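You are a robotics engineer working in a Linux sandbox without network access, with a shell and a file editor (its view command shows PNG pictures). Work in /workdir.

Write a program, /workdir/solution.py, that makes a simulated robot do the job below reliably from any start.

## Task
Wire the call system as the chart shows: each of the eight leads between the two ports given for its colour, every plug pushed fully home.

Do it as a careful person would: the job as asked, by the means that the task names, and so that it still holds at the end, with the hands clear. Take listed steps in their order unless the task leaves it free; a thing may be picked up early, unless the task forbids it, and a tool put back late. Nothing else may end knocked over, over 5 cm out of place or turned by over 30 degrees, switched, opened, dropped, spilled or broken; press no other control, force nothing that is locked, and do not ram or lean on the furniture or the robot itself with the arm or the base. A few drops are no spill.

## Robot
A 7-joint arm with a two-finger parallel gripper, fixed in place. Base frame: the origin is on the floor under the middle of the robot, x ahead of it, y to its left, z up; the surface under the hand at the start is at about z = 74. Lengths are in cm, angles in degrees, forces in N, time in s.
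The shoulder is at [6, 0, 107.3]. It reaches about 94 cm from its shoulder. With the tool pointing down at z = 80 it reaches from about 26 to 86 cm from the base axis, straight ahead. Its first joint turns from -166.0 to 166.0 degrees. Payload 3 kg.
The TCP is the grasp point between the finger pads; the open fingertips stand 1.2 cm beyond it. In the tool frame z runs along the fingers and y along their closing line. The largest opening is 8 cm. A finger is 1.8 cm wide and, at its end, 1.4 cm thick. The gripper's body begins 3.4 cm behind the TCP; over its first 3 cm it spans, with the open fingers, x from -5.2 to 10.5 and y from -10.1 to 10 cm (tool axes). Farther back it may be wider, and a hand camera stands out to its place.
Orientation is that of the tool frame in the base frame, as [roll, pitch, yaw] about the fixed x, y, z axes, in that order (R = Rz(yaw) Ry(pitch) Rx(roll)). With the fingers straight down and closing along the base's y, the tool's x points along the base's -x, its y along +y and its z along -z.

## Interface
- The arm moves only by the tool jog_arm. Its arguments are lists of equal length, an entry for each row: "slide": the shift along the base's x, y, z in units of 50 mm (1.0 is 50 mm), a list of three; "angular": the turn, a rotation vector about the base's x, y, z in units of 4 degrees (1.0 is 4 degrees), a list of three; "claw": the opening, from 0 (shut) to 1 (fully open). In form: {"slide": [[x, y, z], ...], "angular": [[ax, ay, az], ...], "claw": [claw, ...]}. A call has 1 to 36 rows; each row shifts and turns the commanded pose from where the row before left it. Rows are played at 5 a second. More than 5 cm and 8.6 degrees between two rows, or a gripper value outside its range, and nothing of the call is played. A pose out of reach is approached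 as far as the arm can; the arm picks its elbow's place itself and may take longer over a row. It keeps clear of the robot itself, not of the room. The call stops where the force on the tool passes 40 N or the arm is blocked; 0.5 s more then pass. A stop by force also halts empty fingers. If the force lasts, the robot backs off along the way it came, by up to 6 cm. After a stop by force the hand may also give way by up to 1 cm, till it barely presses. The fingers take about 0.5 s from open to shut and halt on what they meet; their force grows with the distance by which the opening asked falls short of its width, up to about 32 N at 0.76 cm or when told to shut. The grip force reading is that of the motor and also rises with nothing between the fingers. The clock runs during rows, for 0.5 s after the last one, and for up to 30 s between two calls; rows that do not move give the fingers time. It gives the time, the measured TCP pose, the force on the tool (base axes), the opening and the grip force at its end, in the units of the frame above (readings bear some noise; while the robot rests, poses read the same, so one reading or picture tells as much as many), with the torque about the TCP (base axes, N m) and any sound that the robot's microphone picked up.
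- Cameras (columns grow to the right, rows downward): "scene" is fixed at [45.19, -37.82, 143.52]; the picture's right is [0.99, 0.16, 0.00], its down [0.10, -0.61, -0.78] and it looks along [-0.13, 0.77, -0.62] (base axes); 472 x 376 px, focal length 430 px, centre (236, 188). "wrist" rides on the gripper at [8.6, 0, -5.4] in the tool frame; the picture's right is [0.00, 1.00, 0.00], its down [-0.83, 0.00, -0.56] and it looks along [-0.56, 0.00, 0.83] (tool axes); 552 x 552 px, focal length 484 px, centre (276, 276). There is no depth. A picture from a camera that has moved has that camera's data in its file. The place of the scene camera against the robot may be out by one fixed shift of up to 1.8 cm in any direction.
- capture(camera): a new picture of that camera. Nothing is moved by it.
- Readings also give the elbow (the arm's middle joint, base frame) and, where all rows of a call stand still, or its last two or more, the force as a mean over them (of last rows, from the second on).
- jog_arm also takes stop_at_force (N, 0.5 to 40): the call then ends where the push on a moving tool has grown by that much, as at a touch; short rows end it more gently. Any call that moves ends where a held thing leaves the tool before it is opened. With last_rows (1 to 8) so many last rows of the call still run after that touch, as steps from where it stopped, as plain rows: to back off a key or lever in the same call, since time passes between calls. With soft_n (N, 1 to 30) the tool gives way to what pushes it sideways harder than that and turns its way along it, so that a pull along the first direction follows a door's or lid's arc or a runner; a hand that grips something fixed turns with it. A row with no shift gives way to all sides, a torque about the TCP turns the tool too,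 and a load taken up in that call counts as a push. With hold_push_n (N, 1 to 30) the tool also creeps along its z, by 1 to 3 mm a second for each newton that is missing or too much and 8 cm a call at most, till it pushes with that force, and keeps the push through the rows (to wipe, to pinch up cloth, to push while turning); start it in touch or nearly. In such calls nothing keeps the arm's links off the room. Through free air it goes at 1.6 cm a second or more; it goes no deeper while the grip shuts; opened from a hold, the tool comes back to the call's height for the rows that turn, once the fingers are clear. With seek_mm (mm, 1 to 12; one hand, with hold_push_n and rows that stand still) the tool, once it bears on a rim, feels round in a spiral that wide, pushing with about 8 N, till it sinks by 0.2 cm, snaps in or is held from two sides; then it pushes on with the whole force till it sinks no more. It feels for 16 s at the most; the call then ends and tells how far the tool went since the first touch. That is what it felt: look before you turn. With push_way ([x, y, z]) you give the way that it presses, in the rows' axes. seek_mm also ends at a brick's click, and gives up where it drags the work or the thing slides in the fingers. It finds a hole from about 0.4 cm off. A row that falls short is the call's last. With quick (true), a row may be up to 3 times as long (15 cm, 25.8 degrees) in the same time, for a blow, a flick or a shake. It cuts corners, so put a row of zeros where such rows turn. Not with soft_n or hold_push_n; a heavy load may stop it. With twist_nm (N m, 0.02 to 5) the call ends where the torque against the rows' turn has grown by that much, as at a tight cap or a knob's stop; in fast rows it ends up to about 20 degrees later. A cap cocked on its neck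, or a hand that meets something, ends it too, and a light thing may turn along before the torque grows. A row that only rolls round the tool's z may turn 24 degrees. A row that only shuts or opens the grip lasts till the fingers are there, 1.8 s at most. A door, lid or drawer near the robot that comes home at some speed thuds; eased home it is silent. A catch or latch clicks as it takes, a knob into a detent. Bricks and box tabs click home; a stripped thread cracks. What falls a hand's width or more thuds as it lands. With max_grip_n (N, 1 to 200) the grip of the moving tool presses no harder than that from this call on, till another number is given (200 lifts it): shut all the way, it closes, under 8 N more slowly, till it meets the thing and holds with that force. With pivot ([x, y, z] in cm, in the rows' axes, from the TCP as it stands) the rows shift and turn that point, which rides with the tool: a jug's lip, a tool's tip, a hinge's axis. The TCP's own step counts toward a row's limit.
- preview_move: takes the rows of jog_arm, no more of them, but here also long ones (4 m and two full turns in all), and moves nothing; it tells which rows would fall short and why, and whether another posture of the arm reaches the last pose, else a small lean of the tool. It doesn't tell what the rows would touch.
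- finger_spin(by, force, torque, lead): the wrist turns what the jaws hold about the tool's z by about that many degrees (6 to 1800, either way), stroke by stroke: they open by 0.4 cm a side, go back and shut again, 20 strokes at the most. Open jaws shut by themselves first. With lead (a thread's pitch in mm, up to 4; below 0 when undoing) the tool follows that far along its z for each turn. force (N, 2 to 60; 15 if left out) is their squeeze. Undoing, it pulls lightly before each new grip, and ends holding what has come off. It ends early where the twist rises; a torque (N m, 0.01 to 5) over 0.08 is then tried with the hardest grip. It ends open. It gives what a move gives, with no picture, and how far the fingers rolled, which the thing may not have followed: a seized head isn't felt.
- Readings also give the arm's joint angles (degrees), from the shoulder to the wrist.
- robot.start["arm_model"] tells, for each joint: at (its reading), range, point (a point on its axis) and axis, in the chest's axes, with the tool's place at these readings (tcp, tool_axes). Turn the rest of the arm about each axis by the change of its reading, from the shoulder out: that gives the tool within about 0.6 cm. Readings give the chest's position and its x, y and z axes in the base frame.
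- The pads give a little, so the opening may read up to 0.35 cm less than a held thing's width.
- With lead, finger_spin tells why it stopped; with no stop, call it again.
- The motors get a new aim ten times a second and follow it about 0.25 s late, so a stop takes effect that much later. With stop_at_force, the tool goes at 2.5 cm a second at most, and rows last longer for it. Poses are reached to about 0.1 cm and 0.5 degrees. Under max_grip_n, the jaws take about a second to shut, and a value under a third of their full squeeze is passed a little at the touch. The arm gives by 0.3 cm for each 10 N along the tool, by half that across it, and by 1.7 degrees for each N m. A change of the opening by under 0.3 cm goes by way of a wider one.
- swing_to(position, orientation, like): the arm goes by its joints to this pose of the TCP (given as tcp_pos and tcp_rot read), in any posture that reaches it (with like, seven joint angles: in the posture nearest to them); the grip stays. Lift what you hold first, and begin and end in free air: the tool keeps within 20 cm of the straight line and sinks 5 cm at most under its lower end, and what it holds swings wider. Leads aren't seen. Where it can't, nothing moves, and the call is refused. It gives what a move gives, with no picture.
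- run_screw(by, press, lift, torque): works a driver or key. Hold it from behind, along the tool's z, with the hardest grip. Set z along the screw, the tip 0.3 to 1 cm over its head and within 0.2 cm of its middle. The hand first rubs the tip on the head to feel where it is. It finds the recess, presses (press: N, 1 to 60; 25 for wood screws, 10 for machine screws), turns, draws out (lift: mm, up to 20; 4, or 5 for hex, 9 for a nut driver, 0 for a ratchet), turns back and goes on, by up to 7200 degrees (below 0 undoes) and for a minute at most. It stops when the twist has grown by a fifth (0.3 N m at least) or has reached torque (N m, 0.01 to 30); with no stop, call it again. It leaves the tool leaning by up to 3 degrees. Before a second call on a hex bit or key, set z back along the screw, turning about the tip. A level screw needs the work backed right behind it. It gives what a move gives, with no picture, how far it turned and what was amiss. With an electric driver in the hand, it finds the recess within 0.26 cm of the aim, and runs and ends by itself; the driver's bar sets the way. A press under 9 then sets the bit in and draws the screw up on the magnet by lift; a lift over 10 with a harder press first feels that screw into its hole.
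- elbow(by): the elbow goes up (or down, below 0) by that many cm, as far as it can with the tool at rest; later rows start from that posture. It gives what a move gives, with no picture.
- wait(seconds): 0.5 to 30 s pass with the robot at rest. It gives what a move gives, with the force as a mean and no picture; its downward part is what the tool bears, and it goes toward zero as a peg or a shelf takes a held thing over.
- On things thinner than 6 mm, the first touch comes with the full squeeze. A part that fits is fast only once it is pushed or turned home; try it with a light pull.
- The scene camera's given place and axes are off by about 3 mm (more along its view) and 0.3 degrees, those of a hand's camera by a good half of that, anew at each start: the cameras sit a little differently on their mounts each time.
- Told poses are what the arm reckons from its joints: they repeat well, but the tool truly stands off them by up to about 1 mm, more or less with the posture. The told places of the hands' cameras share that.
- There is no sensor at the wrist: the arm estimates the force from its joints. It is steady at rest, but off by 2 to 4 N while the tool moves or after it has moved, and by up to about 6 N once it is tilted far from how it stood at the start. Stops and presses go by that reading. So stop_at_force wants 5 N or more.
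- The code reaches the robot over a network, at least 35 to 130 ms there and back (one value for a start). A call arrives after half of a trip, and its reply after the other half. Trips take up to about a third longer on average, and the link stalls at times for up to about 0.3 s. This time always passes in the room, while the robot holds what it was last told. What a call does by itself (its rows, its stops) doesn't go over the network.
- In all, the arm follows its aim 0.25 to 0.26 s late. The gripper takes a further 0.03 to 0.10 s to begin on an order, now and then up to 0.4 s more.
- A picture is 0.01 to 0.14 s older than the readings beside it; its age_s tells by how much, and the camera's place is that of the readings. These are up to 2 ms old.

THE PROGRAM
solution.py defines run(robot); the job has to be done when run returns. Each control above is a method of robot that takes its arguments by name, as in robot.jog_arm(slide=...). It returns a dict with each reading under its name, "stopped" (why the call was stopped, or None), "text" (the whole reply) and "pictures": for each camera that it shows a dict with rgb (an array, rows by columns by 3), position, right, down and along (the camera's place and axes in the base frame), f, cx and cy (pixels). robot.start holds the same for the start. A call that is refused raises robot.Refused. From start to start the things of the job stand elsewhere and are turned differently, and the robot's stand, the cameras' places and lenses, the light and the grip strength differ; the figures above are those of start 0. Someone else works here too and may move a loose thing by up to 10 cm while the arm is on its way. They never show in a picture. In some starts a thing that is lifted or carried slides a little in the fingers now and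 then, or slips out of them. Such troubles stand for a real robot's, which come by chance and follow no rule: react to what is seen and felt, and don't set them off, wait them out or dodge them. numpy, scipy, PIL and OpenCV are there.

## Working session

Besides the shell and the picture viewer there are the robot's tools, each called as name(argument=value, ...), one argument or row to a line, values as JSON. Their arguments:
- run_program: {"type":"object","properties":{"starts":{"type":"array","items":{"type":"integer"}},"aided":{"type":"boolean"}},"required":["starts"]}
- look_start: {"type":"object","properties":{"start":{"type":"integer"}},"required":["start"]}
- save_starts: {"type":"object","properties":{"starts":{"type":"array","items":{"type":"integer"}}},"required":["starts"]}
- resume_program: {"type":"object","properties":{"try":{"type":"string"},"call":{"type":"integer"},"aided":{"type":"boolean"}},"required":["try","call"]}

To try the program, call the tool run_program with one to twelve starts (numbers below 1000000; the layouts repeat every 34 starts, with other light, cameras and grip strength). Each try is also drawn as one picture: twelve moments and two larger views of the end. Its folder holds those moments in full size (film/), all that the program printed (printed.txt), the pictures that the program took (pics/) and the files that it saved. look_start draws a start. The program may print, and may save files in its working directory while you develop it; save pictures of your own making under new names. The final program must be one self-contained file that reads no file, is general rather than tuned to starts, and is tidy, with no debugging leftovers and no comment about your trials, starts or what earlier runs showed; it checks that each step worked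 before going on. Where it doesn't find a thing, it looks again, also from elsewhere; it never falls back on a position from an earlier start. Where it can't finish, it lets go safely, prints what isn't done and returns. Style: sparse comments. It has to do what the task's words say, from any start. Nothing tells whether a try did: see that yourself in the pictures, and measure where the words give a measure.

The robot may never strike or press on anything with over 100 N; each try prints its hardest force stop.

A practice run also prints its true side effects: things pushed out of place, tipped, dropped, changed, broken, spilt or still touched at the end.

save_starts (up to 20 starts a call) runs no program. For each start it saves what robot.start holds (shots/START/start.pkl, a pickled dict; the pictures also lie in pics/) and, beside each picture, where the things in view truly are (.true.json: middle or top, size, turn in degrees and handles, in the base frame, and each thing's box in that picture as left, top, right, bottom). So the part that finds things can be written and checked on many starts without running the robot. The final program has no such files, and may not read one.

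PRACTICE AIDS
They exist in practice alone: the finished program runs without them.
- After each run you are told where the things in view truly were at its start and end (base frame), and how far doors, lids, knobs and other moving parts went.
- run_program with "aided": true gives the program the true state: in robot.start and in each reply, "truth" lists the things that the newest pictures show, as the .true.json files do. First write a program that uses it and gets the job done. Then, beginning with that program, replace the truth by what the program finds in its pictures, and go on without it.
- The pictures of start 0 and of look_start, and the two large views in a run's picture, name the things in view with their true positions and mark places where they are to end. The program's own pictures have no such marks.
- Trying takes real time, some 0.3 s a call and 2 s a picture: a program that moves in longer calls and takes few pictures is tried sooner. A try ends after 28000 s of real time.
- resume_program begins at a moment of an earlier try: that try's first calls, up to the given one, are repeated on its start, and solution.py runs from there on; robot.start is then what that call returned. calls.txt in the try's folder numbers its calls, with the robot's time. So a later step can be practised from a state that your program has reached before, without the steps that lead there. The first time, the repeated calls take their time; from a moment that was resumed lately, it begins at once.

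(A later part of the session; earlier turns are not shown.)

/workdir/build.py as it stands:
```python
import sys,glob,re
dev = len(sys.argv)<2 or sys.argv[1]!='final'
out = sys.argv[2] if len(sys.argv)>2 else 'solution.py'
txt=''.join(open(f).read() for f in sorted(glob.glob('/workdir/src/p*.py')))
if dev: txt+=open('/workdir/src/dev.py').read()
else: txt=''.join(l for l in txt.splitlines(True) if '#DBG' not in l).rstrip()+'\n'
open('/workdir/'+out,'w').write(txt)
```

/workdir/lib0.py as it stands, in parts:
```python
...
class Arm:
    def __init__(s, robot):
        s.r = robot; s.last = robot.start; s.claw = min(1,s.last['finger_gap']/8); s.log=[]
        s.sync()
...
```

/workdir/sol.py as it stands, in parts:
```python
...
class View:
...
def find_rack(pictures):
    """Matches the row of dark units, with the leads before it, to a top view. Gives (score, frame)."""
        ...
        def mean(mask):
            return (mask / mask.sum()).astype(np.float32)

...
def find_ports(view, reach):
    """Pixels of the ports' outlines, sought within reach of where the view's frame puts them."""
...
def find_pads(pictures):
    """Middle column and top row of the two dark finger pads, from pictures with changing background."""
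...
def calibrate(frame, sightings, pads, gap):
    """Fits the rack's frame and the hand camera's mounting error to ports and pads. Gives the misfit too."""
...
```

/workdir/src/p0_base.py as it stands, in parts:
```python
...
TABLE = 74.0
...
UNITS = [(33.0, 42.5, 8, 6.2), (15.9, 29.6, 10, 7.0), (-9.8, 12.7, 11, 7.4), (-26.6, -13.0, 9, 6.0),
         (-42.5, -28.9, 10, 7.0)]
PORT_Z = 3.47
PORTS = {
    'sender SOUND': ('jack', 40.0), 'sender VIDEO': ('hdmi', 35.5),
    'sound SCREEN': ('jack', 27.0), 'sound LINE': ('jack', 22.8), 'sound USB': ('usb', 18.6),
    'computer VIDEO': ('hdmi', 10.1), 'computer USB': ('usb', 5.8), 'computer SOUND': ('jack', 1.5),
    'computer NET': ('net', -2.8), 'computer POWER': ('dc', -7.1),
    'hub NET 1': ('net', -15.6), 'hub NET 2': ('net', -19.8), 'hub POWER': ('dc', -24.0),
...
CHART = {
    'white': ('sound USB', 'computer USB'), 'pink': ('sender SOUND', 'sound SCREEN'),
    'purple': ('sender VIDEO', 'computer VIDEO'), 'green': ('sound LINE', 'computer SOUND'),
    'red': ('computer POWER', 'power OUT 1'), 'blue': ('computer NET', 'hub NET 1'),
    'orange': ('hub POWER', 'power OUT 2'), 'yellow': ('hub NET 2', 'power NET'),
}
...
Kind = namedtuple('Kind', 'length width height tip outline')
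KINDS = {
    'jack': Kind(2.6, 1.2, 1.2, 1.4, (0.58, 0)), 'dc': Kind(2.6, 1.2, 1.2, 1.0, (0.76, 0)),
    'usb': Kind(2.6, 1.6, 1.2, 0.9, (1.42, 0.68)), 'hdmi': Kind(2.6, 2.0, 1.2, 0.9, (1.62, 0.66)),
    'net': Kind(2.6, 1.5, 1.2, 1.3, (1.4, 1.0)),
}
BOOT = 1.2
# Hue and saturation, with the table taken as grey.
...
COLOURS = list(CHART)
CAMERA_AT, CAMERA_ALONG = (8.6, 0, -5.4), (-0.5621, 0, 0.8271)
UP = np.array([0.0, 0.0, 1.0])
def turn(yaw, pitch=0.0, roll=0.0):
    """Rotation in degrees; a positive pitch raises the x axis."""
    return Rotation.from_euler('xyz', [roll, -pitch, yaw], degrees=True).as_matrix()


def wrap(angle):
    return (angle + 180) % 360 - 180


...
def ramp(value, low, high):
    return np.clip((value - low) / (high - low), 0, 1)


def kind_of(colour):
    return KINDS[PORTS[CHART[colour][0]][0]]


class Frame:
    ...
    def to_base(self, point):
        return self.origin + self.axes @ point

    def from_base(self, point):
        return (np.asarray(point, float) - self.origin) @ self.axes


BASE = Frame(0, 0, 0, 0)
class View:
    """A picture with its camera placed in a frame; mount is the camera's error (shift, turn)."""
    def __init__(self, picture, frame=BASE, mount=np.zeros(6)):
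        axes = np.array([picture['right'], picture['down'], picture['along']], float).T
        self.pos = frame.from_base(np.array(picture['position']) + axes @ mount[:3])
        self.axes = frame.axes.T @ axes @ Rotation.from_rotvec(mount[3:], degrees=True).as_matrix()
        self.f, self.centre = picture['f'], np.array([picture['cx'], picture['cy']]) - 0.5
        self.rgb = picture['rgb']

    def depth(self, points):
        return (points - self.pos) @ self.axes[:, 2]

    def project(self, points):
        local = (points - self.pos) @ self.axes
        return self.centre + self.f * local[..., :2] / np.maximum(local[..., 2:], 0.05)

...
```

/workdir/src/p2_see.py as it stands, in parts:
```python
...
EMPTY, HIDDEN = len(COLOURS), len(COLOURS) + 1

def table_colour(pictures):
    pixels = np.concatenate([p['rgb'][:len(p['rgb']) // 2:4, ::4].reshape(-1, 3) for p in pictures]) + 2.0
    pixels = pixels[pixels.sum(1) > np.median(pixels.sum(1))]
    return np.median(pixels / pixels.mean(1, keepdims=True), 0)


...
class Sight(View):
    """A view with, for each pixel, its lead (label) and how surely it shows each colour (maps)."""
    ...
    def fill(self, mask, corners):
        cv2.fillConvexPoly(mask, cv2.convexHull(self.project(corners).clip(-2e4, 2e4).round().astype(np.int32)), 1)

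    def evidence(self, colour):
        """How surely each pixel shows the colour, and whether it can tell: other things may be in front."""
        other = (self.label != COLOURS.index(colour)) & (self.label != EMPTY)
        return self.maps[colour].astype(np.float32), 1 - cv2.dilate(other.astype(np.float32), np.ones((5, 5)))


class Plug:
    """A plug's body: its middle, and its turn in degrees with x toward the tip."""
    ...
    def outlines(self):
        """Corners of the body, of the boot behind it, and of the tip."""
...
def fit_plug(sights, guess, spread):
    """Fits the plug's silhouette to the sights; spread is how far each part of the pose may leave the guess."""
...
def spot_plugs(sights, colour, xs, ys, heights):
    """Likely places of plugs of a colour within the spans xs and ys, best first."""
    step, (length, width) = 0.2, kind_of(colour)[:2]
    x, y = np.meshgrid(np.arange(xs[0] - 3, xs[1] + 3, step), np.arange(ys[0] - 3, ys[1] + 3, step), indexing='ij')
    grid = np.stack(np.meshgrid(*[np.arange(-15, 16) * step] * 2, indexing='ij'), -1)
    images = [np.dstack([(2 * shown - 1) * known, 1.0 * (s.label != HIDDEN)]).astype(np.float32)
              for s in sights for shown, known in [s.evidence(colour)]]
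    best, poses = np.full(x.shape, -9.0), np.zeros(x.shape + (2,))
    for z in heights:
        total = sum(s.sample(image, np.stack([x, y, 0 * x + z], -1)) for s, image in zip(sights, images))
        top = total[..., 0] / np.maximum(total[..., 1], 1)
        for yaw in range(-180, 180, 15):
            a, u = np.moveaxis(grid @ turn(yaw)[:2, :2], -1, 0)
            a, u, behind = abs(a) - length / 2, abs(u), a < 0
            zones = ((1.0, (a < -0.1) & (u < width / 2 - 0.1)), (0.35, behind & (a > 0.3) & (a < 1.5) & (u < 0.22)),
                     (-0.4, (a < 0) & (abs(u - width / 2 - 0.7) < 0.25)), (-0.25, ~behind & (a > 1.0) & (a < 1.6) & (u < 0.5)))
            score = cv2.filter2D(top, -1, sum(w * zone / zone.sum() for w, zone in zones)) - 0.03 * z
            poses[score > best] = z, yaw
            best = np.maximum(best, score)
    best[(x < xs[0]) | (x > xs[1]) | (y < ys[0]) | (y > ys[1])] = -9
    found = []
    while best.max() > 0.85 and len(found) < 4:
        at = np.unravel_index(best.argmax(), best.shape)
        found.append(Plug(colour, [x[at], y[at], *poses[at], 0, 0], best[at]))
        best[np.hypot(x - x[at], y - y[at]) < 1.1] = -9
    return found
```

```bash
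cd /workdir; python3 - <<'E'
s=open('src/p0_base.py').read()
a=s.index("KINDS = {"); b=s.index("BOOT =")
s=s[:a]+"""KINDS = {
    'jack': Kind(2.8, 1.11, 1.11, 1.4, (0.58, 0)), 'dc': Kind(2.8, 1.11, 1.11, 1.0, (0.76, 0)),
    'usb': Kind(2.8, 1.6, 1.2, 0.9, (1.42, 0.68)), 'hdmi': Kind(2.8, 1.96, 1.2, 0.9, (1.62, 0.66)),
    'net': Kind(2.8, 1.58, 1.2, 1.3, (1.4, 1.0)),
}
"""+s[b:]
open('src/p0_base.py','w').write(s)
s=open('src/p2_see.py').read()
s=s.replace("""        best[np.hypot(x - x[at], y - y[at]) < 1.1] = -9
""","""        local = (np.stack([x, y, 0 * x + found[-1].pos[2]], -1) - found[-1].pos) @ found[-1].axes
        best[(abs(local[..., 0]) < 2.2) & (abs(local[..., 1]) < width - 0.2)] = -9
""")
s=s.replace("""    def evidence(self, colour):""","""    def without(self, plug):
        \"\"\"The labels with this plug marked as something in the way.\"\"\"
        mask = np.zeros(self.label.shape, np.uint8)
        body, boot, tip = plug.outlines()
        for part in (np.r_[body, tip], boot):
            self.fill(mask, part)
        mask = cv2.dilate(mask, np.ones((9, 9)))
        own = (self.label == COLOURS.index(plug.colour)) | (self.label == COLOURS.index('white')) & self.metal(plug)
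        return np.where(own & (mask > 0), HIDDEN, self.label).astype(np.uint8)

    def metal(self, plug):
        mask = np.zeros(self.label.shape, np.uint8)
        self.fill(mask, plug.outlines()[2])
        return cv2.dilate(mask, np.ones((9, 9))) > 0

    def evidence(self, colour):""")
s+='''def clutter(sights, plug, reach):
    """Balls that fill the leads round a plug, itself left out: rows of x, y, z, radius and colour."""
    step = 0.125
    flat = np.arange(-reach, reach, step)
    points = np.stack(np.meshgrid(plug.pos[0] + flat, plug.pos[1] + flat, np.arange(0.2, 5.5, step), indexing='ij'), -1)
    points = points.reshape(-1, 3)
    points = points[points[:, 0] < 0]
    labels, radii = np.zeros((0, len(points)), np.uint8), np.zeros((0, len(points)))
    for sight in sights:
        label = np.pad(sight.without(plug), 1, constant_values=HIDDEN)
        inside = sum(cv2.distanceTransform((label == i).astype(np.uint8), cv2.DIST_L2, 5) for i in range(EMPTY))
        cols, rows = (sight.project(points) + 1.5).clip(0, len(label) - 1).astype(int).T
        labels = np.r_[labels, [label[rows, cols]]]
        radii = np.r_[radii, [inside[rows, cols] * sight.depth(points) / sight.f]]
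        keep = labels[-1] != EMPTY
        points, labels, radii = points[keep], labels[:, keep], radii[:, keep]
    balls = []
    for i in range(EMPTY):
        radius = np.where(labels == i, radii, 9).min(0)
        keep = ((labels == i).sum(0) >= 2) & (radius > 0.12)
        balls.append(np.c_[points[keep], np.minimum(radius[keep], 0.55), np.full(keep.sum(), i)])
    return np.concatenate(balls)


'''
open('src/p2_see.py','w').write(s)
E
cat > src/p3_arm.py <<'E'
# ---------------------------------------------------------------- the arm and its hand

FLIP = np.diag([-1.0, 1.0, -1.0])
FINGERTIP, PAD, FINGER = 1.2, 0.9, 1.4
# A hand pose has its axes x ahead (away from the camera), y along the closing line and z up the fingers.
Pose = namedtuple('Pose', 'pos axes')


def shifted(pose, shift=(0, 0, 0), back=0.0):
    """The pose moved by a shift, and drawn back along its fingers."""
    return Pose(pose.pos + shift + back * pose.axes[:, 2], pose.axes)


class Arm:
    def __init__(self, robot):
        self.robot, self.reply, self.frame = robot, robot.start, BASE
        self.shoulder = np.array(robot.start['chest position']) + robot.start['arm_model']['point'][0]
        self.wrist_range = robot.start['arm_model']['range'][-1]
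        self.gap, self.offsets, self.sounds = robot.start['finger_gap'], [], []
        self.take_stock()

    def told(self):
        return Pose(np.array(self.reply['tcp_pos'], float),
                    Rotation.from_euler('xyz', self.reply['tcp_rot'], degrees=True).as_matrix() @ FLIP)

    def take_stock(self):
        self.aim = self.told()

    def offset(self):
        """How far the TCP, as the hand camera's place gives it, stands off its reading."""
        return np.mean(self.offsets, 0) if self.offsets else np.zeros(3)

    def pose(self):
        pos, axes = self.told()
        return Pose(self.frame.from_base(pos + self.offset()), self.frame.axes.T @ axes)

    def reaches(self, pose, margin=1.5):
        axes, pos = self.frame.axes @ pose.axes, self.frame.to_base(pose.pos) - self.shoulder
        flange = (pos + 21 * axes[:, 2]) @ axes
        twist = np.degrees(np.arctan2(flange[1], flange[0]))
        return (np.hypot(np.hypot(*flange[:2]) - 8.8, flange[2]) < 71.9 - margin and np.hypot(*pos[:2]) > 25
                and self.wrist_range[0] + 10 < twist < self.wrist_range[1] - 10 and abs(twist) < 135)

    def call(self, control, **arguments):
        self.reply = control(**arguments)
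        self.sounds += [str(self.reply['heard'])] if self.reply.get('heard') else []
        return self.reply

    def jog(self, rows, **options):
        self.call(self.robot.jog_arm, slide=[(r[:3] / 5).tolist() for r in rows],
                  angular=[(r[3:] / 4).tolist() for r in rows], claw=[float(min(self.gap / 8, 1))] * len(rows), **options)
        log_move(self, options)  #DBG
        return not self.reply['stopped']

    def move(self, *poses, gap=None, step=3.5, rest=0, **options):
        """Goes through the poses at step cm a row. False if it was stopped on the way."""
        self.gap = self.gap if gap is None else gap
        rows = []
        for pose in poses:
            pos, axes = self.frame.to_base(pose.pos) - self.offset(), self.frame.axes @ pose.axes
            change = np.r_[pos - self.aim.pos, Rotation.from_matrix(axes @ self.aim.axes.T).as_rotvec(degrees=True)]
            count = int(max(np.linalg.norm(change[:3]) / step, np.linalg.norm(change[3:]) / 7)) + 1
            rows += [change / count] * count
            self.aim = Pose(pos, axes)
        rows += [np.zeros(6)] * rest
        done = all(self.jog(rows[i:i + 36], **options) for i in range(0, len(rows), 36))
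        if not done or rest > 1:
            self.take_stock()
        return done

    def grip(self, gap):
        """Opens or shuts the fingers where they are, and gives the opening reached."""
        self.gap = gap
        self.jog([np.zeros(6)] * 2)
        return self.reply['finger_gap']

    def photo(self):
        picture = self.call(self.robot.capture, camera='wrist')['pictures']['wrist']
        pos, axes = self.told()
        self.offsets.append(np.array(picture['position']) - pos - axes @ FLIP @ CAMERA_AT)
        log_photo(self, picture)  #DBG
        return picture


def underside(gap):
    """Points on the lower side of the hand: body, the box ahead of it, camera and fingers."""
    def patch(xs, ys, z):
        return [(x, y, z) for x in np.linspace(*xs, 3) for y in np.linspace(*ys, int((ys[1] - ys[0]) / 1.5) + 2)]

    outer = gap / 2 + FINGER
    return np.array(patch((-2.3, 2.3), (-10.2, 10.2), 3.4) + patch((2.3, 5.4), (-1.7, 1.7), 4.5)
                    + patch((-10.5, -2.3), (-2.5, 2.5), 4.7) + patch((-1, 1), (-outer, outer), -FINGERTIP)
                    + patch((-1.1, 1.1), (-outer - 1.3, outer + 1.3), 2.3))


def clears_rack(pose, gap, seated):
    """Whether the hand, there and on its way down, keeps off the units and the plugs in them."""
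    points = pose.pos + underside(gap) @ pose.axes.T
    x, y, z = np.concatenate([points + back * pose.axes[:, 2] for back in (0, 2.5, 5)]).T
    boxes = [(-0.45, u0 - 1.2, u1 + 1.2, height + 0.3) for u0, u1, _, height in UNITS] + [(-1.3, -47, 47, 0.7)]
    boxes += [(-4.3, PORTS[name][1] - 1.5, PORTS[name][1] + 1.5, PORT_Z + 0.85) for name in seated]
    return not any(((x > front) & (y > y0) & (y < y1) & (z < top)).any() for front, y0, y1, top in boxes)


def hindrance(pose, gap, balls, nose):
    """Roughly the length of cable in the way of a grip, or lying on the nose cm of plug ahead of it."""
    x, y, z = ((balls[:, :3] - pose.pos) @ pose.axes).T
    radius, y = balls[:, 3], abs(y)
    high = ramp(z + radius + FINGERTIP, 0.0, 0.25)
    level = high * ramp(PAD + radius - abs(x), -0.2, 0.1)
    outer = gap / 2 + FINGER + 0.7 * np.clip(z - 0.7, 0, 1.8)
    under = level * ramp(y + radius - gap / 2, -0.15, 0.1) * ramp(outer + radius - y, -0.15, 0.1)
    between = level * ramp(gap / 2 + 0.5 - y, 0, 0.5) * ramp(z, 2.5, 1.5)
    lying = high * (x > PAD) * (x < nose) * (y < 0.7) * ramp(z, 1.5, 0.8)
    return np.sum(np.maximum(under * np.where(radius > 0.33, 12, 0.6), 2 * between) + 0.3 * lying) / 45


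Grip = namedtuple('Grip', 'cost pose gap lean')


def plan_grip(arm, plug, balls, leans, seated):
    """The best way to take a plug by its sides, so that the hand has one of the leans once the plug is level."""
    kind = plug.kind
    balls = balls[np.linalg.norm(balls[:, :2] - plug.pos[:2], axis=1) < 4.5]
    best = Grip(np.inf, None, 0, 0)
    for lean, skew, along, high, room in product(leans, (0, 12, -12, 24, -24, 36, -36), (-0.35, 0.05, -0.75, -1.15),
                                                 (0.28, 0.52), (0.5, 0.28, 0.8)):
        cost = (0.012 * (lean - leans[0]) + (skew / 45) ** 2 + 0.5 * (along + 0.35) ** 2 + 0.4 * (high - 0.28)
                + 0.5 * abs(room - 0.5))
        tilt = lean + plug.pitch
        if cost >= best.cost or not -15 < tilt < 23:
            continue
        axes, middle = turn(plug.yaw + skew, tilt), plug.at(along)
        lowest = FINGERTIP * axes[2, 2] + PAD * abs(axes[2, 0])
        rise = max(middle[2] - kind.height / 2, 0) + high + lowest - middle[2]
        pose = Pose(middle + axes[:, 2] * rise / axes[2, 2], axes)
        slant = np.radians(abs(skew))
        gap = kind.width / np.cos(slant) + 2 * PAD * np.tan(slant) + 2 * room
        cost += hindrance(pose, gap, balls, kind.length / 2 + kind.tip - along)
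        if cost < best.cost and clears_rack(pose, gap, seated) and arm.reaches(pose, 1.0):
            best = Grip(cost, pose, gap, lean)
    return best


E
cat > src/p4_job.py <<'E'
# ---------------------------------------------------------------- the job

TRAVEL = 10.0


class Unfinished(Exception):
    pass


def seat(colour, port):
    return Plug(colour, [-kind_of(colour).length / 2, PORTS[port][1], PORT_Z, 0, 0, 0])


class Job:
    def __init__(self, robot):
        self.robot, self.arm = robot, Arm(robot)
        self.mount, self.table = np.zeros(6), np.ones(3)
        self.seated, self.last_seen = {}, {}

    # -------- looking

    def stand(self, pos, yaw=0.0, tilt=0.0, camera=False):
        """The pose with the TCP, or else the camera, at pos; the hand leans back more where reach wants it."""
        for lean in np.arange(tilt, 31, 4):
            axes = turn(yaw, lean)
            pose = Pose(np.array(pos, float) - camera * axes @ FLIP @ CAMERA_AT, axes)
            pose.pos[2] = max(pose.pos[2], TRAVEL - 0.5)
            if self.arm.reaches(pose):
                break
        return pose

    def photo_from(self, pose, rest=1, gap=8):
        self.arm.move(pose, gap=gap, rest=rest)
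        return self.arm.photo()

    def sight(self, picture):
        sight = Sight(picture, self.arm.frame, self.mount, self.table)
        for port, colour in self.seated.items():
            sight.label = sight.without(seat(colour, port))
        return sight

    def nearest_first(self, ys):
        return sorted(ys, reverse=bool(self.arm.pose().pos[1] > 0))

    def overview(self, y, x=-17.0):
        return self.photo_from(self.stand([x, y, 23], tilt=-10))

    def survey(self):
        arm = self.arm
        pictures = [self.robot.start['pictures']['scene']]
        for attempt in range(4):
            if attempt:
                pictures = self.look_round()
            _, frame = find_rack(pictures)
            if frame is None:
                continue
            arm.frame = frame
            arm.move(Pose(np.r_[arm.pose().pos[:2], max(arm.pose().pos[2], 23)], arm.pose().axes))
            wide = [self.overview(y) for y in self.nearest_first([-36, -12, 12, 36])]
            score, frame = find_rack(wide)
            log('rack', score)  #DBG
            if score > 1.8 and self.measure_rack(frame):
                sights = [self.sight(picture) for picture in wide]
                for colour in COLOURS:
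                    self.last_seen[colour] = self.plugs_in(sights, colour, (-52, 52), [0.6])
                return
        raise Unfinished('the rack was not found')

    def look_round(self):
        self.arm.frame = BASE
        return [self.photo_from(Pose(turn(yaw) @ [45, 0, 0] + (TABLE + 34) * UP, turn(yaw)))
                for yaw in self.nearest_first(range(-75, 76, 30))]

    def measure_rack(self, frame):
        arm = self.arm
        arm.frame = frame
        stands = [(-8, y, 13, 0) for y in self.nearest_first([(u0 + u1) / 2 for u0, u1, _, _ in UNITS])]
        side = np.sign(stands[-1][1])
        stands += [(-7, side * 6, 12, -side * 28), (-7, -side * 3, 12, side * 28)]
        close = [self.photo_from(self.stand(s[:3], s[3]), rest=3) for s in stands]
        fingers = [self.photo_from(self.stand([x, y, TRAVEL]), gap=4.8) for x, y in ((-20, 3), (-22, -1), (-19, -4))]
        gap, pads = arm.reply['finger_gap'], find_pads(fingers)
        for reach in (1.8, 0.4):
            sightings = [(p, found) for p in close for found in [find_ports(View(p, frame, self.mount), reach)] if found]
            if len({name for _, found in sightings for name in found}) < 10:
                return False
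            frame, self.mount, misfit = calibrate(frame, sightings, pads, gap)
        arm.frame, self.table = frame, table_colour(close)
        log('calibrated', frame.origin, frame.yaw, self.mount, misfit, pads is not None, arm.offset())  #DBG
        event('rig', frame.origin, frame.yaw, self.mount, self.table)  #DBG
        return misfit < 2

    def open_ports(self, colour):
        return [port for port in CHART[colour] if port not in self.seated]

    def plugs_in(self, sights, colour, ys, heights):
        """The loose plugs of a colour that the sights show, left one first."""
        plugs = []
        for guess in spot_plugs(sights, colour, (-34, -1), ys, heights):
            plug = fit_plug(sights, guess, np.array([1, 1, 0.1, 30, 3, 5]))
            if plug.quality > 0.5 and all(np.linalg.norm(plug.pos - p.pos) > 1 for p in plugs):
                plugs.append(plug)
        plugs = sorted(plugs, key=lambda p: -p.quality)[:len(self.open_ports(colour))]
        return sorted(plugs, key=lambda p: -p.pos[1])

    def find(self, colour):
        """Looks where the lead was last seen, then along the whole table."""
        wanted, last = len(self.open_ports(colour)), self.last_seen[colour]
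        y = np.clip(np.mean([p.pos[1] for p in last] or [PORTS[port][1] for port in CHART[colour]]), -42, 42)
        sights, plugs = [], []
        places = [(y, -17), (y - 10, -23), (y + 10, -21)] + [(u, -19) for u in sorted(range(-44, 45, 22), key=lambda u: abs(u - y))]
        for u, x in places:
            sights.append(self.sight(self.overview(np.clip(u, -44, 44), x)))
            plugs = self.plugs_in(sights, colour, (-60, 60), [0.6, 1.5, 2.4] if len(sights) > 1 else [0.6])
            if len(plugs) == wanted or plugs and len(sights) == 3:
                break
        self.last_seen[colour] = plugs or last
        log('find', colour, len(sights), [(p.pose, p.quality) for p in plugs])  #DBG
        return plugs

    def inspect(self, guess):
        """Looks at a plug from three sides. Gives its pose and the clutter round it, or None."""
        x, y, _ = guess.pos
        side = 1 if self.arm.pose().pos[1] > y else -1
        stands = [self.stand([x - 10, y + s * 6, 15], -s * 14, 0, True) for s in (side, -side)]
        stands.append(self.stand([x - 3.5, y, 16.5], 0, -8, True))
        sights = [self.sight(self.photo_from(pose)) for pose in stands]
        fits = []
        for spot in spot_plugs(sights, guess.colour, (x - 3, min(x + 3, -0.5)), (y - 2.5, y + 2.5), [0.6, 1.2, 1.8, 2.5, 3.2])[:2]:
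            for yaw, roll in ((0, 0), (180, 0), (0, 90)):
                start = Plug(spot.colour, spot.pose + [0, 0, 0, yaw, 0, roll])
                fits.append(fit_plug(sights, start, np.array([1, 1, 0.3, 30, 8, 8])))
                if fits[-1].quality > 0.74:
                    break
        fits = [p for p in fits if p.quality > 0.5]
        if not fits:
            log('not seen close')  #DBG
            return None
        plug = max(fits, key=lambda p: p.quality - 0.05 * np.linalg.norm(p.pos[:2] - guess.pos[:2]))
        log('inspect', plug.colour, plug.pose, plug.quality, truth_near(self, plug.colour, plug.pos))  #DBG
        event('inspect', plug.colour, plug.pose, plug.quality, list(self.seated.items()))  #DBG
        if plug.pos[2] < plug.kind.height / 2 + 0.15 and abs(plug.pitch) < 5:
            plug = Plug(plug.colour, [*plug.pos[:2], plug.kind.height / 2, plug.yaw, 0, plug.roll], plug.quality)
        return plug, clutter(sights, plug, 6)

    # -------- handling

    def leans(self, port):
        """Leans of the hand with which it can reach into this port."""
        at = np.array([-1.2, PORTS[port][1], PORT_Z + 1])
        least = next((lean for lean in range(6, 25, 2) if self.arm.reaches(Pose(at, turn(0, lean)), 1.2)), 24)
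        return [least, least + 7, least + 14]

    def rise(self):
        pose = self.arm.pose()
        self.arm.move(shifted(pose, max(TRAVEL - pose.pos[2], 0) * UP))

    def take(self, grip, width):
        """Comes down on a grip and shuts the fingers. True if they hold something of that width."""
        arm = self.arm
        above = shifted(grip.pose, back=4.5)
        arm.move(shifted(above, max(TRAVEL - above.pos[2], 0) * UP), above, gap=grip.gap, rest=2)
        down = arm.move(shifted(grip.pose, back=1.6), step=1.5) and arm.move(grip.pose, step=0.4, rest=1)
        held = arm.grip(0) if down else 0
        log('take', down, held, arm.pose().pos - grip.pose.pos)  #DBG
        if abs(held - width + 0.04) < 0.13:
            return True
        arm.grip(grip.gap)
        arm.move(shifted(arm.pose(), back=4.5))
        self.rise()
        return False

    def plug_in(self, plug, grip, port):
        arm, kind = self.arm, plug.kind
        if not self.take(grip, kind.width):
            return False
        # The fingers turn the plug into line and centre it.
        pos, axes = arm.pose()
        x, _, z = (plug.pos - pos) @ axes
        held = Plug(plug.colour, [x, 0, z, 0, -grip.lean, 0])
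        axes = turn(0, grip.lean)
        home = Pose(seat(plug.colour, port).pos - axes @ held.pos, axes)
        lifted = shifted(arm.pose(), 6.5 * UP - 1.5 * plug.axes[:, 0])
        across = shifted(home, [min(lifted.pos[0], -8) - home.pos[0], 0, 3.5])
        ready = shifted(home, [-4.5, 0, 1.5])
        arm.move(lifted, across, shifted(home, [-5.5, 0, 3.5]), ready, step=2, rest=2)
        arm.photo()
        log_held(self, held)  #DBG
        if abs(arm.reply['finger_gap'] - kind.width) > 0.25:
            log('lost')  #DBG
            self.rise()
            return False
        arm.sounds.clear()
        arm.move(shifted(home, [-kind.tip - 0.8, 0, 0]), shifted(home, [-kind.tip - 0.5, 0, 0]), step=1, rest=1)
        arm.jog([np.zeros(6)] * 4, hold_push_n=15, seek_mm=4, push_way=arm.frame.axes[:, 0].tolist())
        arm.take_stock()
        short = home.pos - arm.pose().pos
        snapped = any('snap' in sound for sound in arm.sounds)
        log('insert', port, snapped, short, arm.reply.get('the tool went since the first touch'), arm.reply['stopped'])  #DBG
        if not snapped:
            arm.move(shifted(arm.pose(), [-2, 0, 0]), step=1)
            arm.photo()  #DBG
            log_held(self, held)  #DBG
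            arm.move(Pose(np.array([-12, home.pos[1], 6]), home.axes), Pose(np.array([-12, home.pos[1], 2.4]), home.axes), step=1.5)
        arm.grip(kind.width + 1.1)
        arm.move(shifted(arm.pose(), back=TRAVEL - arm.pose().pos[2]))
        if snapped:
            self.seated[port] = plug.colour
        return snapped

    def advance(self, colour):
        """Tries to seat one more plug of this lead."""
        plugs, ports = self.find(colour), self.open_ports(colour)
        if not plugs:
            return False
        if len(plugs) < len(ports):
            ports = [min(ports, key=lambda port: abs(PORTS[port][1] - plugs[0].pos[1]))]
        # The plug that opens the loop goes first, so that the other is not dragged to the rack.
        pairs = sorted(zip(plugs, ports, (1, -1)), key=lambda p: p[2] * (p[0].pos[1] - PORTS[p[1]][1]))
        for guess, port, _ in pairs:
            seen = self.inspect(guess)
            if seen is None:
                continue
            plug, balls = seen
            grip = plan_grip(self.arm, plug, balls, self.leans(port), self.seated)
            log_grip(plug, grip, balls)  #DBG
            if grip.cost < 1.2:
                done = self.plug_in(plug, grip, port)
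                if done:
                    self.last_seen[colour] = [p for p in plugs if p is not guess] or plugs
                return done
        return False

    def work(self):
        self.survey()
        order = ['yellow', 'orange', 'blue', 'red', 'green', 'purple', 'pink', 'white']
        for _ in range(2):
            for colour in order:
                while self.open_ports(colour) and self.advance(colour):
                    pass
        for y in self.nearest_first([-30, 0, 30]):  #DBG
            self.overview(y)  #DBG


def run(robot):
    job = Job(robot)
    try:
        job.work()
    except Unfinished as trouble:
        print('Stopped:', trouble)
    missing = [f'{colour} plug in {port}' for colour in CHART for port in job.open_ports(colour)]
    print('Not done: ' + ', '.join(missing) if missing else 'All eight leads are plugged in.')
E
cat > src/dev.py <<'E'


import pickle, traceback, time
EVENTS, STATE = [], dict(photos=0, time=0, truth=[])
def fmt(x):
    if isinstance(x, np.ndarray): return '[' + ' '.join('%.2f' % v for v in x.ravel()) + ']'
    if isinstance(x, (float, np.floating)): return '%.2f' % x
    if isinstance(x, (list, tuple)): return '(' + ' '.join(map(fmt, x)) + ')'
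    return str(x)
def log(*a):
    with open('log.txt', 'a') as f: f.write('%.0f #%d ' % (STATE['time'], STATE['photos'] - 1) + ' '.join(map(fmt, a)) + '\n')
def event(name, *a):
    EVENTS.append((name, STATE['photos'] - 1, a)); pickle.dump(EVENTS, open('events.pkl', 'wb'))
def log_move(arm, options):
    r = arm.reply; STATE['time'] = r['time']
    if (r['stopped'] and 'seek_mm' not in options) or (r.get('heard') and 'snap' not in str(r['heard'])):
        log('  !move', arm.pose().pos, r.get('heard'), r['contact_force'], r['stopped'])
def log_photo(arm, picture):
    STATE['photos'] += 1; STATE['truth'] = arm.reply.get('truth', []); STATE['time'] = arm.reply['time']
    if arm.reply.get('heard'): log('  !heard', arm.reply['heard'])
def truths(job, colour):
    fr = job.arm.frame
    return [(fr.from_base(t['centre']), wrap(t['yaw'] + 90 - fr.yaw), t['tilt']) for t in STATE['truth'] if t['name'].startswith(colour + ' plug')]
def truth_near(job, colour, pos):
    t = truths(job, colour)
    return ('truth', min(t, key=lambda t: np.linalg.norm(t[0] - pos))) if t else ''
def log_held(job, held):
    pos, axes = job.arm.pose(); t = truth_near(job, held.colour, pos)
    log('held', held.pose, job.arm.reply['finger_gap'], *(['true in hand', (t[1][0] - pos) @ axes, t[1][1:]] if t else []))
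    event('held', held.colour, held.pose, pos, axes, t)
def log_grip(plug, grip, balls):
    if grip.pose is None: log('grip none'); return
    log('grip', grip.cost, 'rel', (grip.pose.pos - plug.pos) @ plug.axes, 'skew', wrap(np.degrees(np.arctan2(grip.pose.axes[1, 0], grip.pose.axes[0, 0])) - plug.yaw), 'gap', grip.gap, 'lean', grip.lean, 'balls', len(balls))
    event('grip', grip.cost, grip.pose.pos, grip.pose.axes, grip.gap)
_run = run
def run(robot):
    try: _run(robot)
    except Exception:
        log(traceback.format_exc()); print(traceback.format_exc()[-600:])
E
python3 build.py dev; python3 -c "import solution"
```

```text
(no output)
```

run_program(
  starts=[1,15,11],
  aided=true,
)

```text
start 1: the program ran to its end; ended at 6 s after 3 calls; force stops 0; side effects: none; picture: runs/012_start1/film.png
truly, at the start (base frame, cm): white lead middle [42.4, 50.7, 74.3]; white plug middle [54.0, 47.4, 74.6], turned -116.0 degrees; white plug middle [52.0, 43.5, 74.6], turned -116.0 degrees; pink lead middle [37.5, 28.3, 74.5]; pink plug middle [46.1, 36.8, 74.6], turned -48.0 degrees; pink plug middle [48.4, 33.9, 74.6], turned -56.0 degrees; purple lead middle [34.7, 31.8, 74.4]; purple plug middle [46.1, 27.8, 74.6], turned -116.0 degrees; purple plug middle [44.1, 24.8, 74.7], turned -117.0 degrees; green lead middle [42.1, 20.6, 74.4]; green plug middle [54.1, 18.3, 74.6], turned -107.0 degrees; green plug middle [52.6, 14.3, 74.6], turned -112.0 degrees; red lead middle [37.2, 8.4, 74.3]; red plug middle [49.1, 10.0, 74.6], turned -93.0 degrees; red plug middle [48.8, 5.6, 74.6], turned -93.0 degrees; blue lead middle [35.8, 0.4, 74.3]
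truly, at the end (base frame, cm): white lead middle [42.4, 50.7, 74.3]; white plug middle [54.0, 47.4, 74.6], turned -116.0 degrees; white plug middle [52.0, 43.5, 74.6], turned -116.0 degrees; pink lead middle [37.5, 28.3, 74.5]; pink plug middle [46.1, 36.8, 74.6], turned -48.0 degrees; pink plug middle [48.4, 33.9, 74.6], turned -56.0 degrees; purple lead middle [34.7, 31.8, 74.4]; purple plug middle [46.1, 27.8, 74.6], turned -116.0 degrees; purple plug middle [44.1, 24.8, 74.7], turned -117.0 degrees; green lead middle [42.1, 20.6, 74.4]; green plug middle [52.6, 14.3, 74.6], turned -112.0 degrees; red lead middle [37.2, 8.4, 74.3]; red plug middle [49.1, 10.0, 74.6], turned -93.0 degrees; red plug middle [48.8, 5.6, 74.6], turned -93.0 degrees; blue lead middle [35.8, 0.4, 74.3]; blue plug middle [48.1, 0.0, 74.6], turned -102.0 degrees
in self.nearest_first([-36, -12, 12, 36])]
            ~~~~~~~~~~~~~^^^
  File "solution.py", line 629, in overview
    return self.photo_from(self.stand([x, y, 23], tilt=-10))
           ~~~~~~~~~~~~~~~^^^^^^^^^^^^^^^^^^^^^^^^^^^^^^^^^^
  File "solution.py", line 617, in photo_from
    return self.arm.photo()
           ~~~~~~~~~~~~~~^^
  File "solution.py", line 518, in photo
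    pos, axes = self.told()
                ~~~~~~~~~^^
  File "solution.py", line 462, in told
    return Pose(np.array(self.reply['tcp_pos'], float),
                         ~~~~~~~~~~^^^^^^^^^^^
KeyError: 'tcp_pos'

start 15: the program ran to its end; ended at 6 s after 3 calls; force stops 0; side effects: none; picture: runs/012_start15/film.png
truly, at the start (base frame, cm): white lead middle [8.1, 63.6, 74.3]; white plug middle [14.1, 74.0, 74.6], turned -40.0 degrees; white plug middle [17.4, 71.2, 74.6], turned -40.0 degrees; pink lead middle [17.5, 58.7, 74.3]; pink plug middle [24.3, 68.9, 74.6], turned -44.0 degrees; pink plug middle [27.5, 65.8, 74.6], turned -44.0 degrees; purple lead middle [25.4, 52.7, 74.3]; purple plug middle [31.0, 63.3, 74.6], turned -39.0 degrees; purple plug middle [34.5, 60.5, 74.6], turned -39.0 degrees; green lead middle [32.1, 47.1, 74.3]; green plug middle [41.4, 55.2, 74.6], turned -59.0 degrees; green plug middle [43.6, 51.4, 74.6], turned -59.0 degrees; red lead middle [43.1, 31.6, 74.3]; red plug middle [46.6, 43.2, 74.6], turned -27.0 degrees; red plug middle [50.5, 41.1, 74.6], turned -27.0 degrees; blue lead middle [49.6, 20.7, 74.5]
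truly, at the end (base frame, cm): white lead middle [8.1, 63.6, 74.3]; white plug middle [14.1, 74.0, 74.6], turned -40.0 degrees; white plug middle [17.4, 71.2, 74.6], turned -40.0 degrees; pink lead middle [17.5, 58.7, 74.3]; pink plug middle [24.3, 68.9, 74.6], turned -44.0 degrees; pink plug middle [27.5, 65.8, 74.6], turned -44.0 degrees; purple lead middle [25.4, 52.7, 74.3]; purple plug middle [31.0, 63.3, 74.6], turned -39.0 degrees; purple plug middle [34.5, 60.5, 74.6], turned -39.0 degrees; green lead middle [32.1, 47.1, 74.3]; green plug middle [41.4, 55.2, 74.6], turned -59.0 degrees; green plug middle [43.6, 51.4, 74.6], turned -59.0 degrees; red lead middle [43.1, 31.6, 74.3]; red plug middle [46.6, 43.2, 74.6], turned -27.0 degrees; red plug middle [50.5, 41.1, 74.6], turned -27.0 degrees; blue lead middle [49.6, 20.7, 74.5]
in self.nearest_first([-36, -12, 12, 36])]
            ~~~~~~~~~~~~~^^^
  File "solution.py", line 629, in overview
    return self.photo_from(self.stand([x, y, 23], tilt=-10))
           ~~~~~~~~~~~~~~~^^^^^^^^^^^^^^^^^^^^^^^^^^^^^^^^^^
  File "solution.py", line 617, in photo_from
    return self.arm.photo()
           ~~~~~~~~~~~~~~^^
  File "solution.py", line 518, in photo
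    pos, axes = self.told()
                ~~~~~~~~~^^
  File "solution.py", line 462, in told
    return Pose(np.array(self.reply['tcp_pos'], float),
                         ~~~~~~~~~~^^^^^^^^^^^
KeyError: 'tcp_pos'

start 11: the program ran to its end; ended at 7 s after 3 calls; force stops 0; side effects: none; picture: runs/012_start11/film.png
truly, at the start (base frame, cm): white lead middle [60.5, -1.0, 74.3]; white plug middle [71.6, -5.6, 74.6], turned -123.0 degrees; white plug middle [69.2, -9.3, 74.6], turned -123.0 degrees; pink lead middle [47.9, 0.0, 74.2]; pink plug middle [58.5, -6.3, 74.6], turned -131.0 degrees; pink plug middle [55.6, -9.6, 74.6], turned -131.0 degrees; purple lead middle [49.8, -13.5, 74.3]; purple plug middle [60.2, -19.5, 74.6], turned -130.0 degrees; purple plug middle [57.4, -22.8, 74.6], turned -130.0 degrees; green lead middle [40.9, -22.8, 74.3]; green plug middle [52.0, -27.5, 74.6], turned -119.0 degrees; green plug middle [49.9, -31.3, 74.6], turned -119.0 degrees; red lead middle [31.1, -26.9, 74.3]; red plug middle [43.1, -28.3, 74.6], turned -107.0 degrees; red plug middle [41.7, -32.5, 74.6], turned -107.0 degrees; blue lead middle [22.4, -30.8, 74.3]
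truly, at the end (base frame, cm): white lead middle [60.5, -1.0, 74.3]; white plug middle [71.6, -5.6, 74.6], turned -123.0 degrees; white plug middle [69.2, -9.3, 74.6], turned -123.0 degrees; pink lead middle [47.9, 0.0, 74.2]; pink plug middle [58.5, -6.3, 74.6], turned -131.0 degrees; pink plug middle [55.6, -9.6, 74.6], turned -131.0 degrees; purple lead middle [49.8, -13.5, 74.3]; purple plug middle [60.2, -19.5, 74.6], turned -130.0 degrees; purple plug middle [57.4, -22.8, 74.6], turned -130.0 degrees; green lead middle [40.9, -22.8, 74.3]; green plug middle [52.0, -27.5, 74.6], turned -119.0 degrees; green plug middle [49.9, -31.3, 74.6], turned -119.0 degrees; red lead middle [31.1, -26.9, 74.3]; red plug middle [43.1, -28.3, 74.6], turned -107.0 degrees; red plug middle [41.7, -32.5, 74.6], turned -107.0 degrees; blue lead middle [22.4, -30.8, 74.3]
in self.nearest_first([-36, -12, 12, 36])]
            ~~~~~~~~~~~~~^^^
  File "solution.py", line 629, in overview
    return self.photo_from(self.stand([x, y, 23], tilt=-10))
           ~~~~~~~~~~~~~~~^^^^^^^^^^^^^^^^^^^^^^^^^^^^^^^^^^
  File "solution.py", line 617, in photo_from
    return self.arm.photo()
           ~~~~~~~~~~~~~~^^
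  File "solution.py", line 518, in photo
    pos, axes = self.told()
                ~~~~~~~~~^^
  File "solution.py", line 462, in told
    return Pose(np.array(self.reply['tcp_pos'], float),
                         ~~~~~~~~~~^^^^^^^^^^^
KeyError: 'tcp_pos'
```

```bash
cd /workdir; python3 - <<'E'
s=open('src/p3_arm.py').read()
s=s.replace("""        self.reply = control(**arguments)
        self.sounds += [str(self.reply['heard'])] if self.reply.get('heard') else []
        return self.reply
""","""        reply = control(**arguments)
        self.sounds += [str(reply['heard'])] if reply.get('heard') else []
        return reply
""")
s=s.replace("""        self.call(self.robot.jog_arm, slide=[(r[:3] / 5).tolist() for r in rows],
                  angular=[(r[3:] / 4).tolist() for r in rows], claw=[float(min(self.gap / 8, 1))] * len(rows), **options)
""","""        self.reply = self.call(self.robot.jog_arm, slide=[(r[:3] / 5).tolist() for r in rows],
                               angular=[(r[3:] / 4).tolist() for r in rows],
                               claw=[float(min(self.gap / 8, 1))] * len(rows), **options)
""")
s=s.replace("""    def photo(self):
        picture = self.call(self.robot.capture, camera='wrist')['pictures']['wrist']
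        pos, axes = self.told()
        self.offsets.append(np.array(picture['position']) - pos - axes @ FLIP @ CAMERA_AT)
        log_photo(self, picture)  #DBG
        return picture
""","""    def photo(self, settled=False):
        reply = self.call(self.robot.capture, camera='wrist')
        picture = reply['pictures']['wrist']
        if settled:
            pos, axes = self.told()
            self.offsets.append(np.array(picture['position']) - pos - axes @ FLIP @ CAMERA_AT)
        log_photo(reply)  #DBG
        return picture
""")
open('src/p3_arm.py','w').write(s)
s=open('src/p4_job.py').read()
s=s.replace("""        return self.arm.photo()

    def sight""","""        return self.arm.photo(settled=rest > 1)

    def sight""")
open('src/p4_job.py','w').write(s)
s=open('src/dev.py').read()
s=s.replace("""def log_photo(arm, picture):
    STATE['photos'] += 1; STATE['truth'] = arm.reply.get('truth', []); STATE['time'] = arm.reply['time']
    if arm.reply.get('heard'): log('  !heard', arm.reply['heard'])""","""def log_photo(reply):
    STATE['photos'] += 1; STATE['truth'] = reply.get('truth', [])
    if reply.get('heard'): log('  !heard', reply['heard'])""").replace("[-600:]","[-200:]")
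open('src/dev.py','w').write(s)
E
python3 build.py dev
```

```text
(no output)
```

run_program(
  starts=[1],
  aided=true,
)

```text
start 1: the program ran to its end; ended at 541 s after 354 calls; force stops 0; side effects: none; picture: runs/013_start1/film.png
truly, at the start (base frame, cm): white lead middle [42.4, 50.7, 74.3]; white plug middle [54.0, 47.4, 74.6], turned -116.0 degrees; white plug middle [52.0, 43.5, 74.6], turned -116.0 degrees; pink lead middle [37.5, 28.3, 74.5]; pink plug middle [46.1, 36.8, 74.6], turned -48.0 degrees; pink plug middle [48.4, 33.9, 74.6], turned -56.0 degrees; purple lead middle [34.7, 31.8, 74.4]; purple plug middle [46.1, 27.8, 74.6], turned -116.0 degrees; purple plug middle [44.1, 24.8, 74.7], turned -117.0 degrees; green lead middle [42.1, 20.6, 74.4]; green plug middle [54.1, 18.3, 74.6], turned -107.0 degrees; green plug middle [52.6, 14.3, 74.6], turned -112.0 degrees; red lead middle [37.2, 8.4, 74.3]; red plug middle [49.1, 10.0, 74.6], turned -93.0 degrees; red plug middle [48.8, 5.6, 74.6], turned -93.0 degrees; blue lead middle [35.8, 0.4, 74.3]
truly, at the end (base frame, cm): white lead middle [46.7, 21.9, 77.9]; white plug middle [57.6, 29.1, 77.6], turned -90.0 degrees; white plug middle [57.5, 16.5, 77.6], turned -95.0 degrees; pink lead middle [45.9, 39.0, 75.3]; pink plug middle [57.9, 50.5, 77.5], turned -90.0 degrees; pink plug middle [54.5, 33.2, 74.6], turned -62.0 degrees; purple lead middle [43.4, 32.1, 74.4]; purple plug middle [53.2, 25.4, 74.6], turned -127.0 degrees; purple plug middle [51.6, 23.9, 74.6], turned -137.0 degrees; green lead middle [45.2, 26.1, 75.4]; green plug middle [57.8, 33.3, 77.5], turned -89.0 degrees; green plug middle [48.6, 10.9, 74.6], turned -149.0 degrees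; red lead middle [47.2, -8.0, 75.5]; red plug middle [52.2, 9.8, 74.6], turned -22.0 degrees; red plug middle [57.7, -21.0, 77.5], turned -90.0 degrees; blue lead middle [46.3, 1.0, 75.5]
Not done: pink plug in sound SCREEN, purple plug in sender VIDEO, purple plug in computer VIDEO, green plug in computer SOUND, red plug in computer POWER
```

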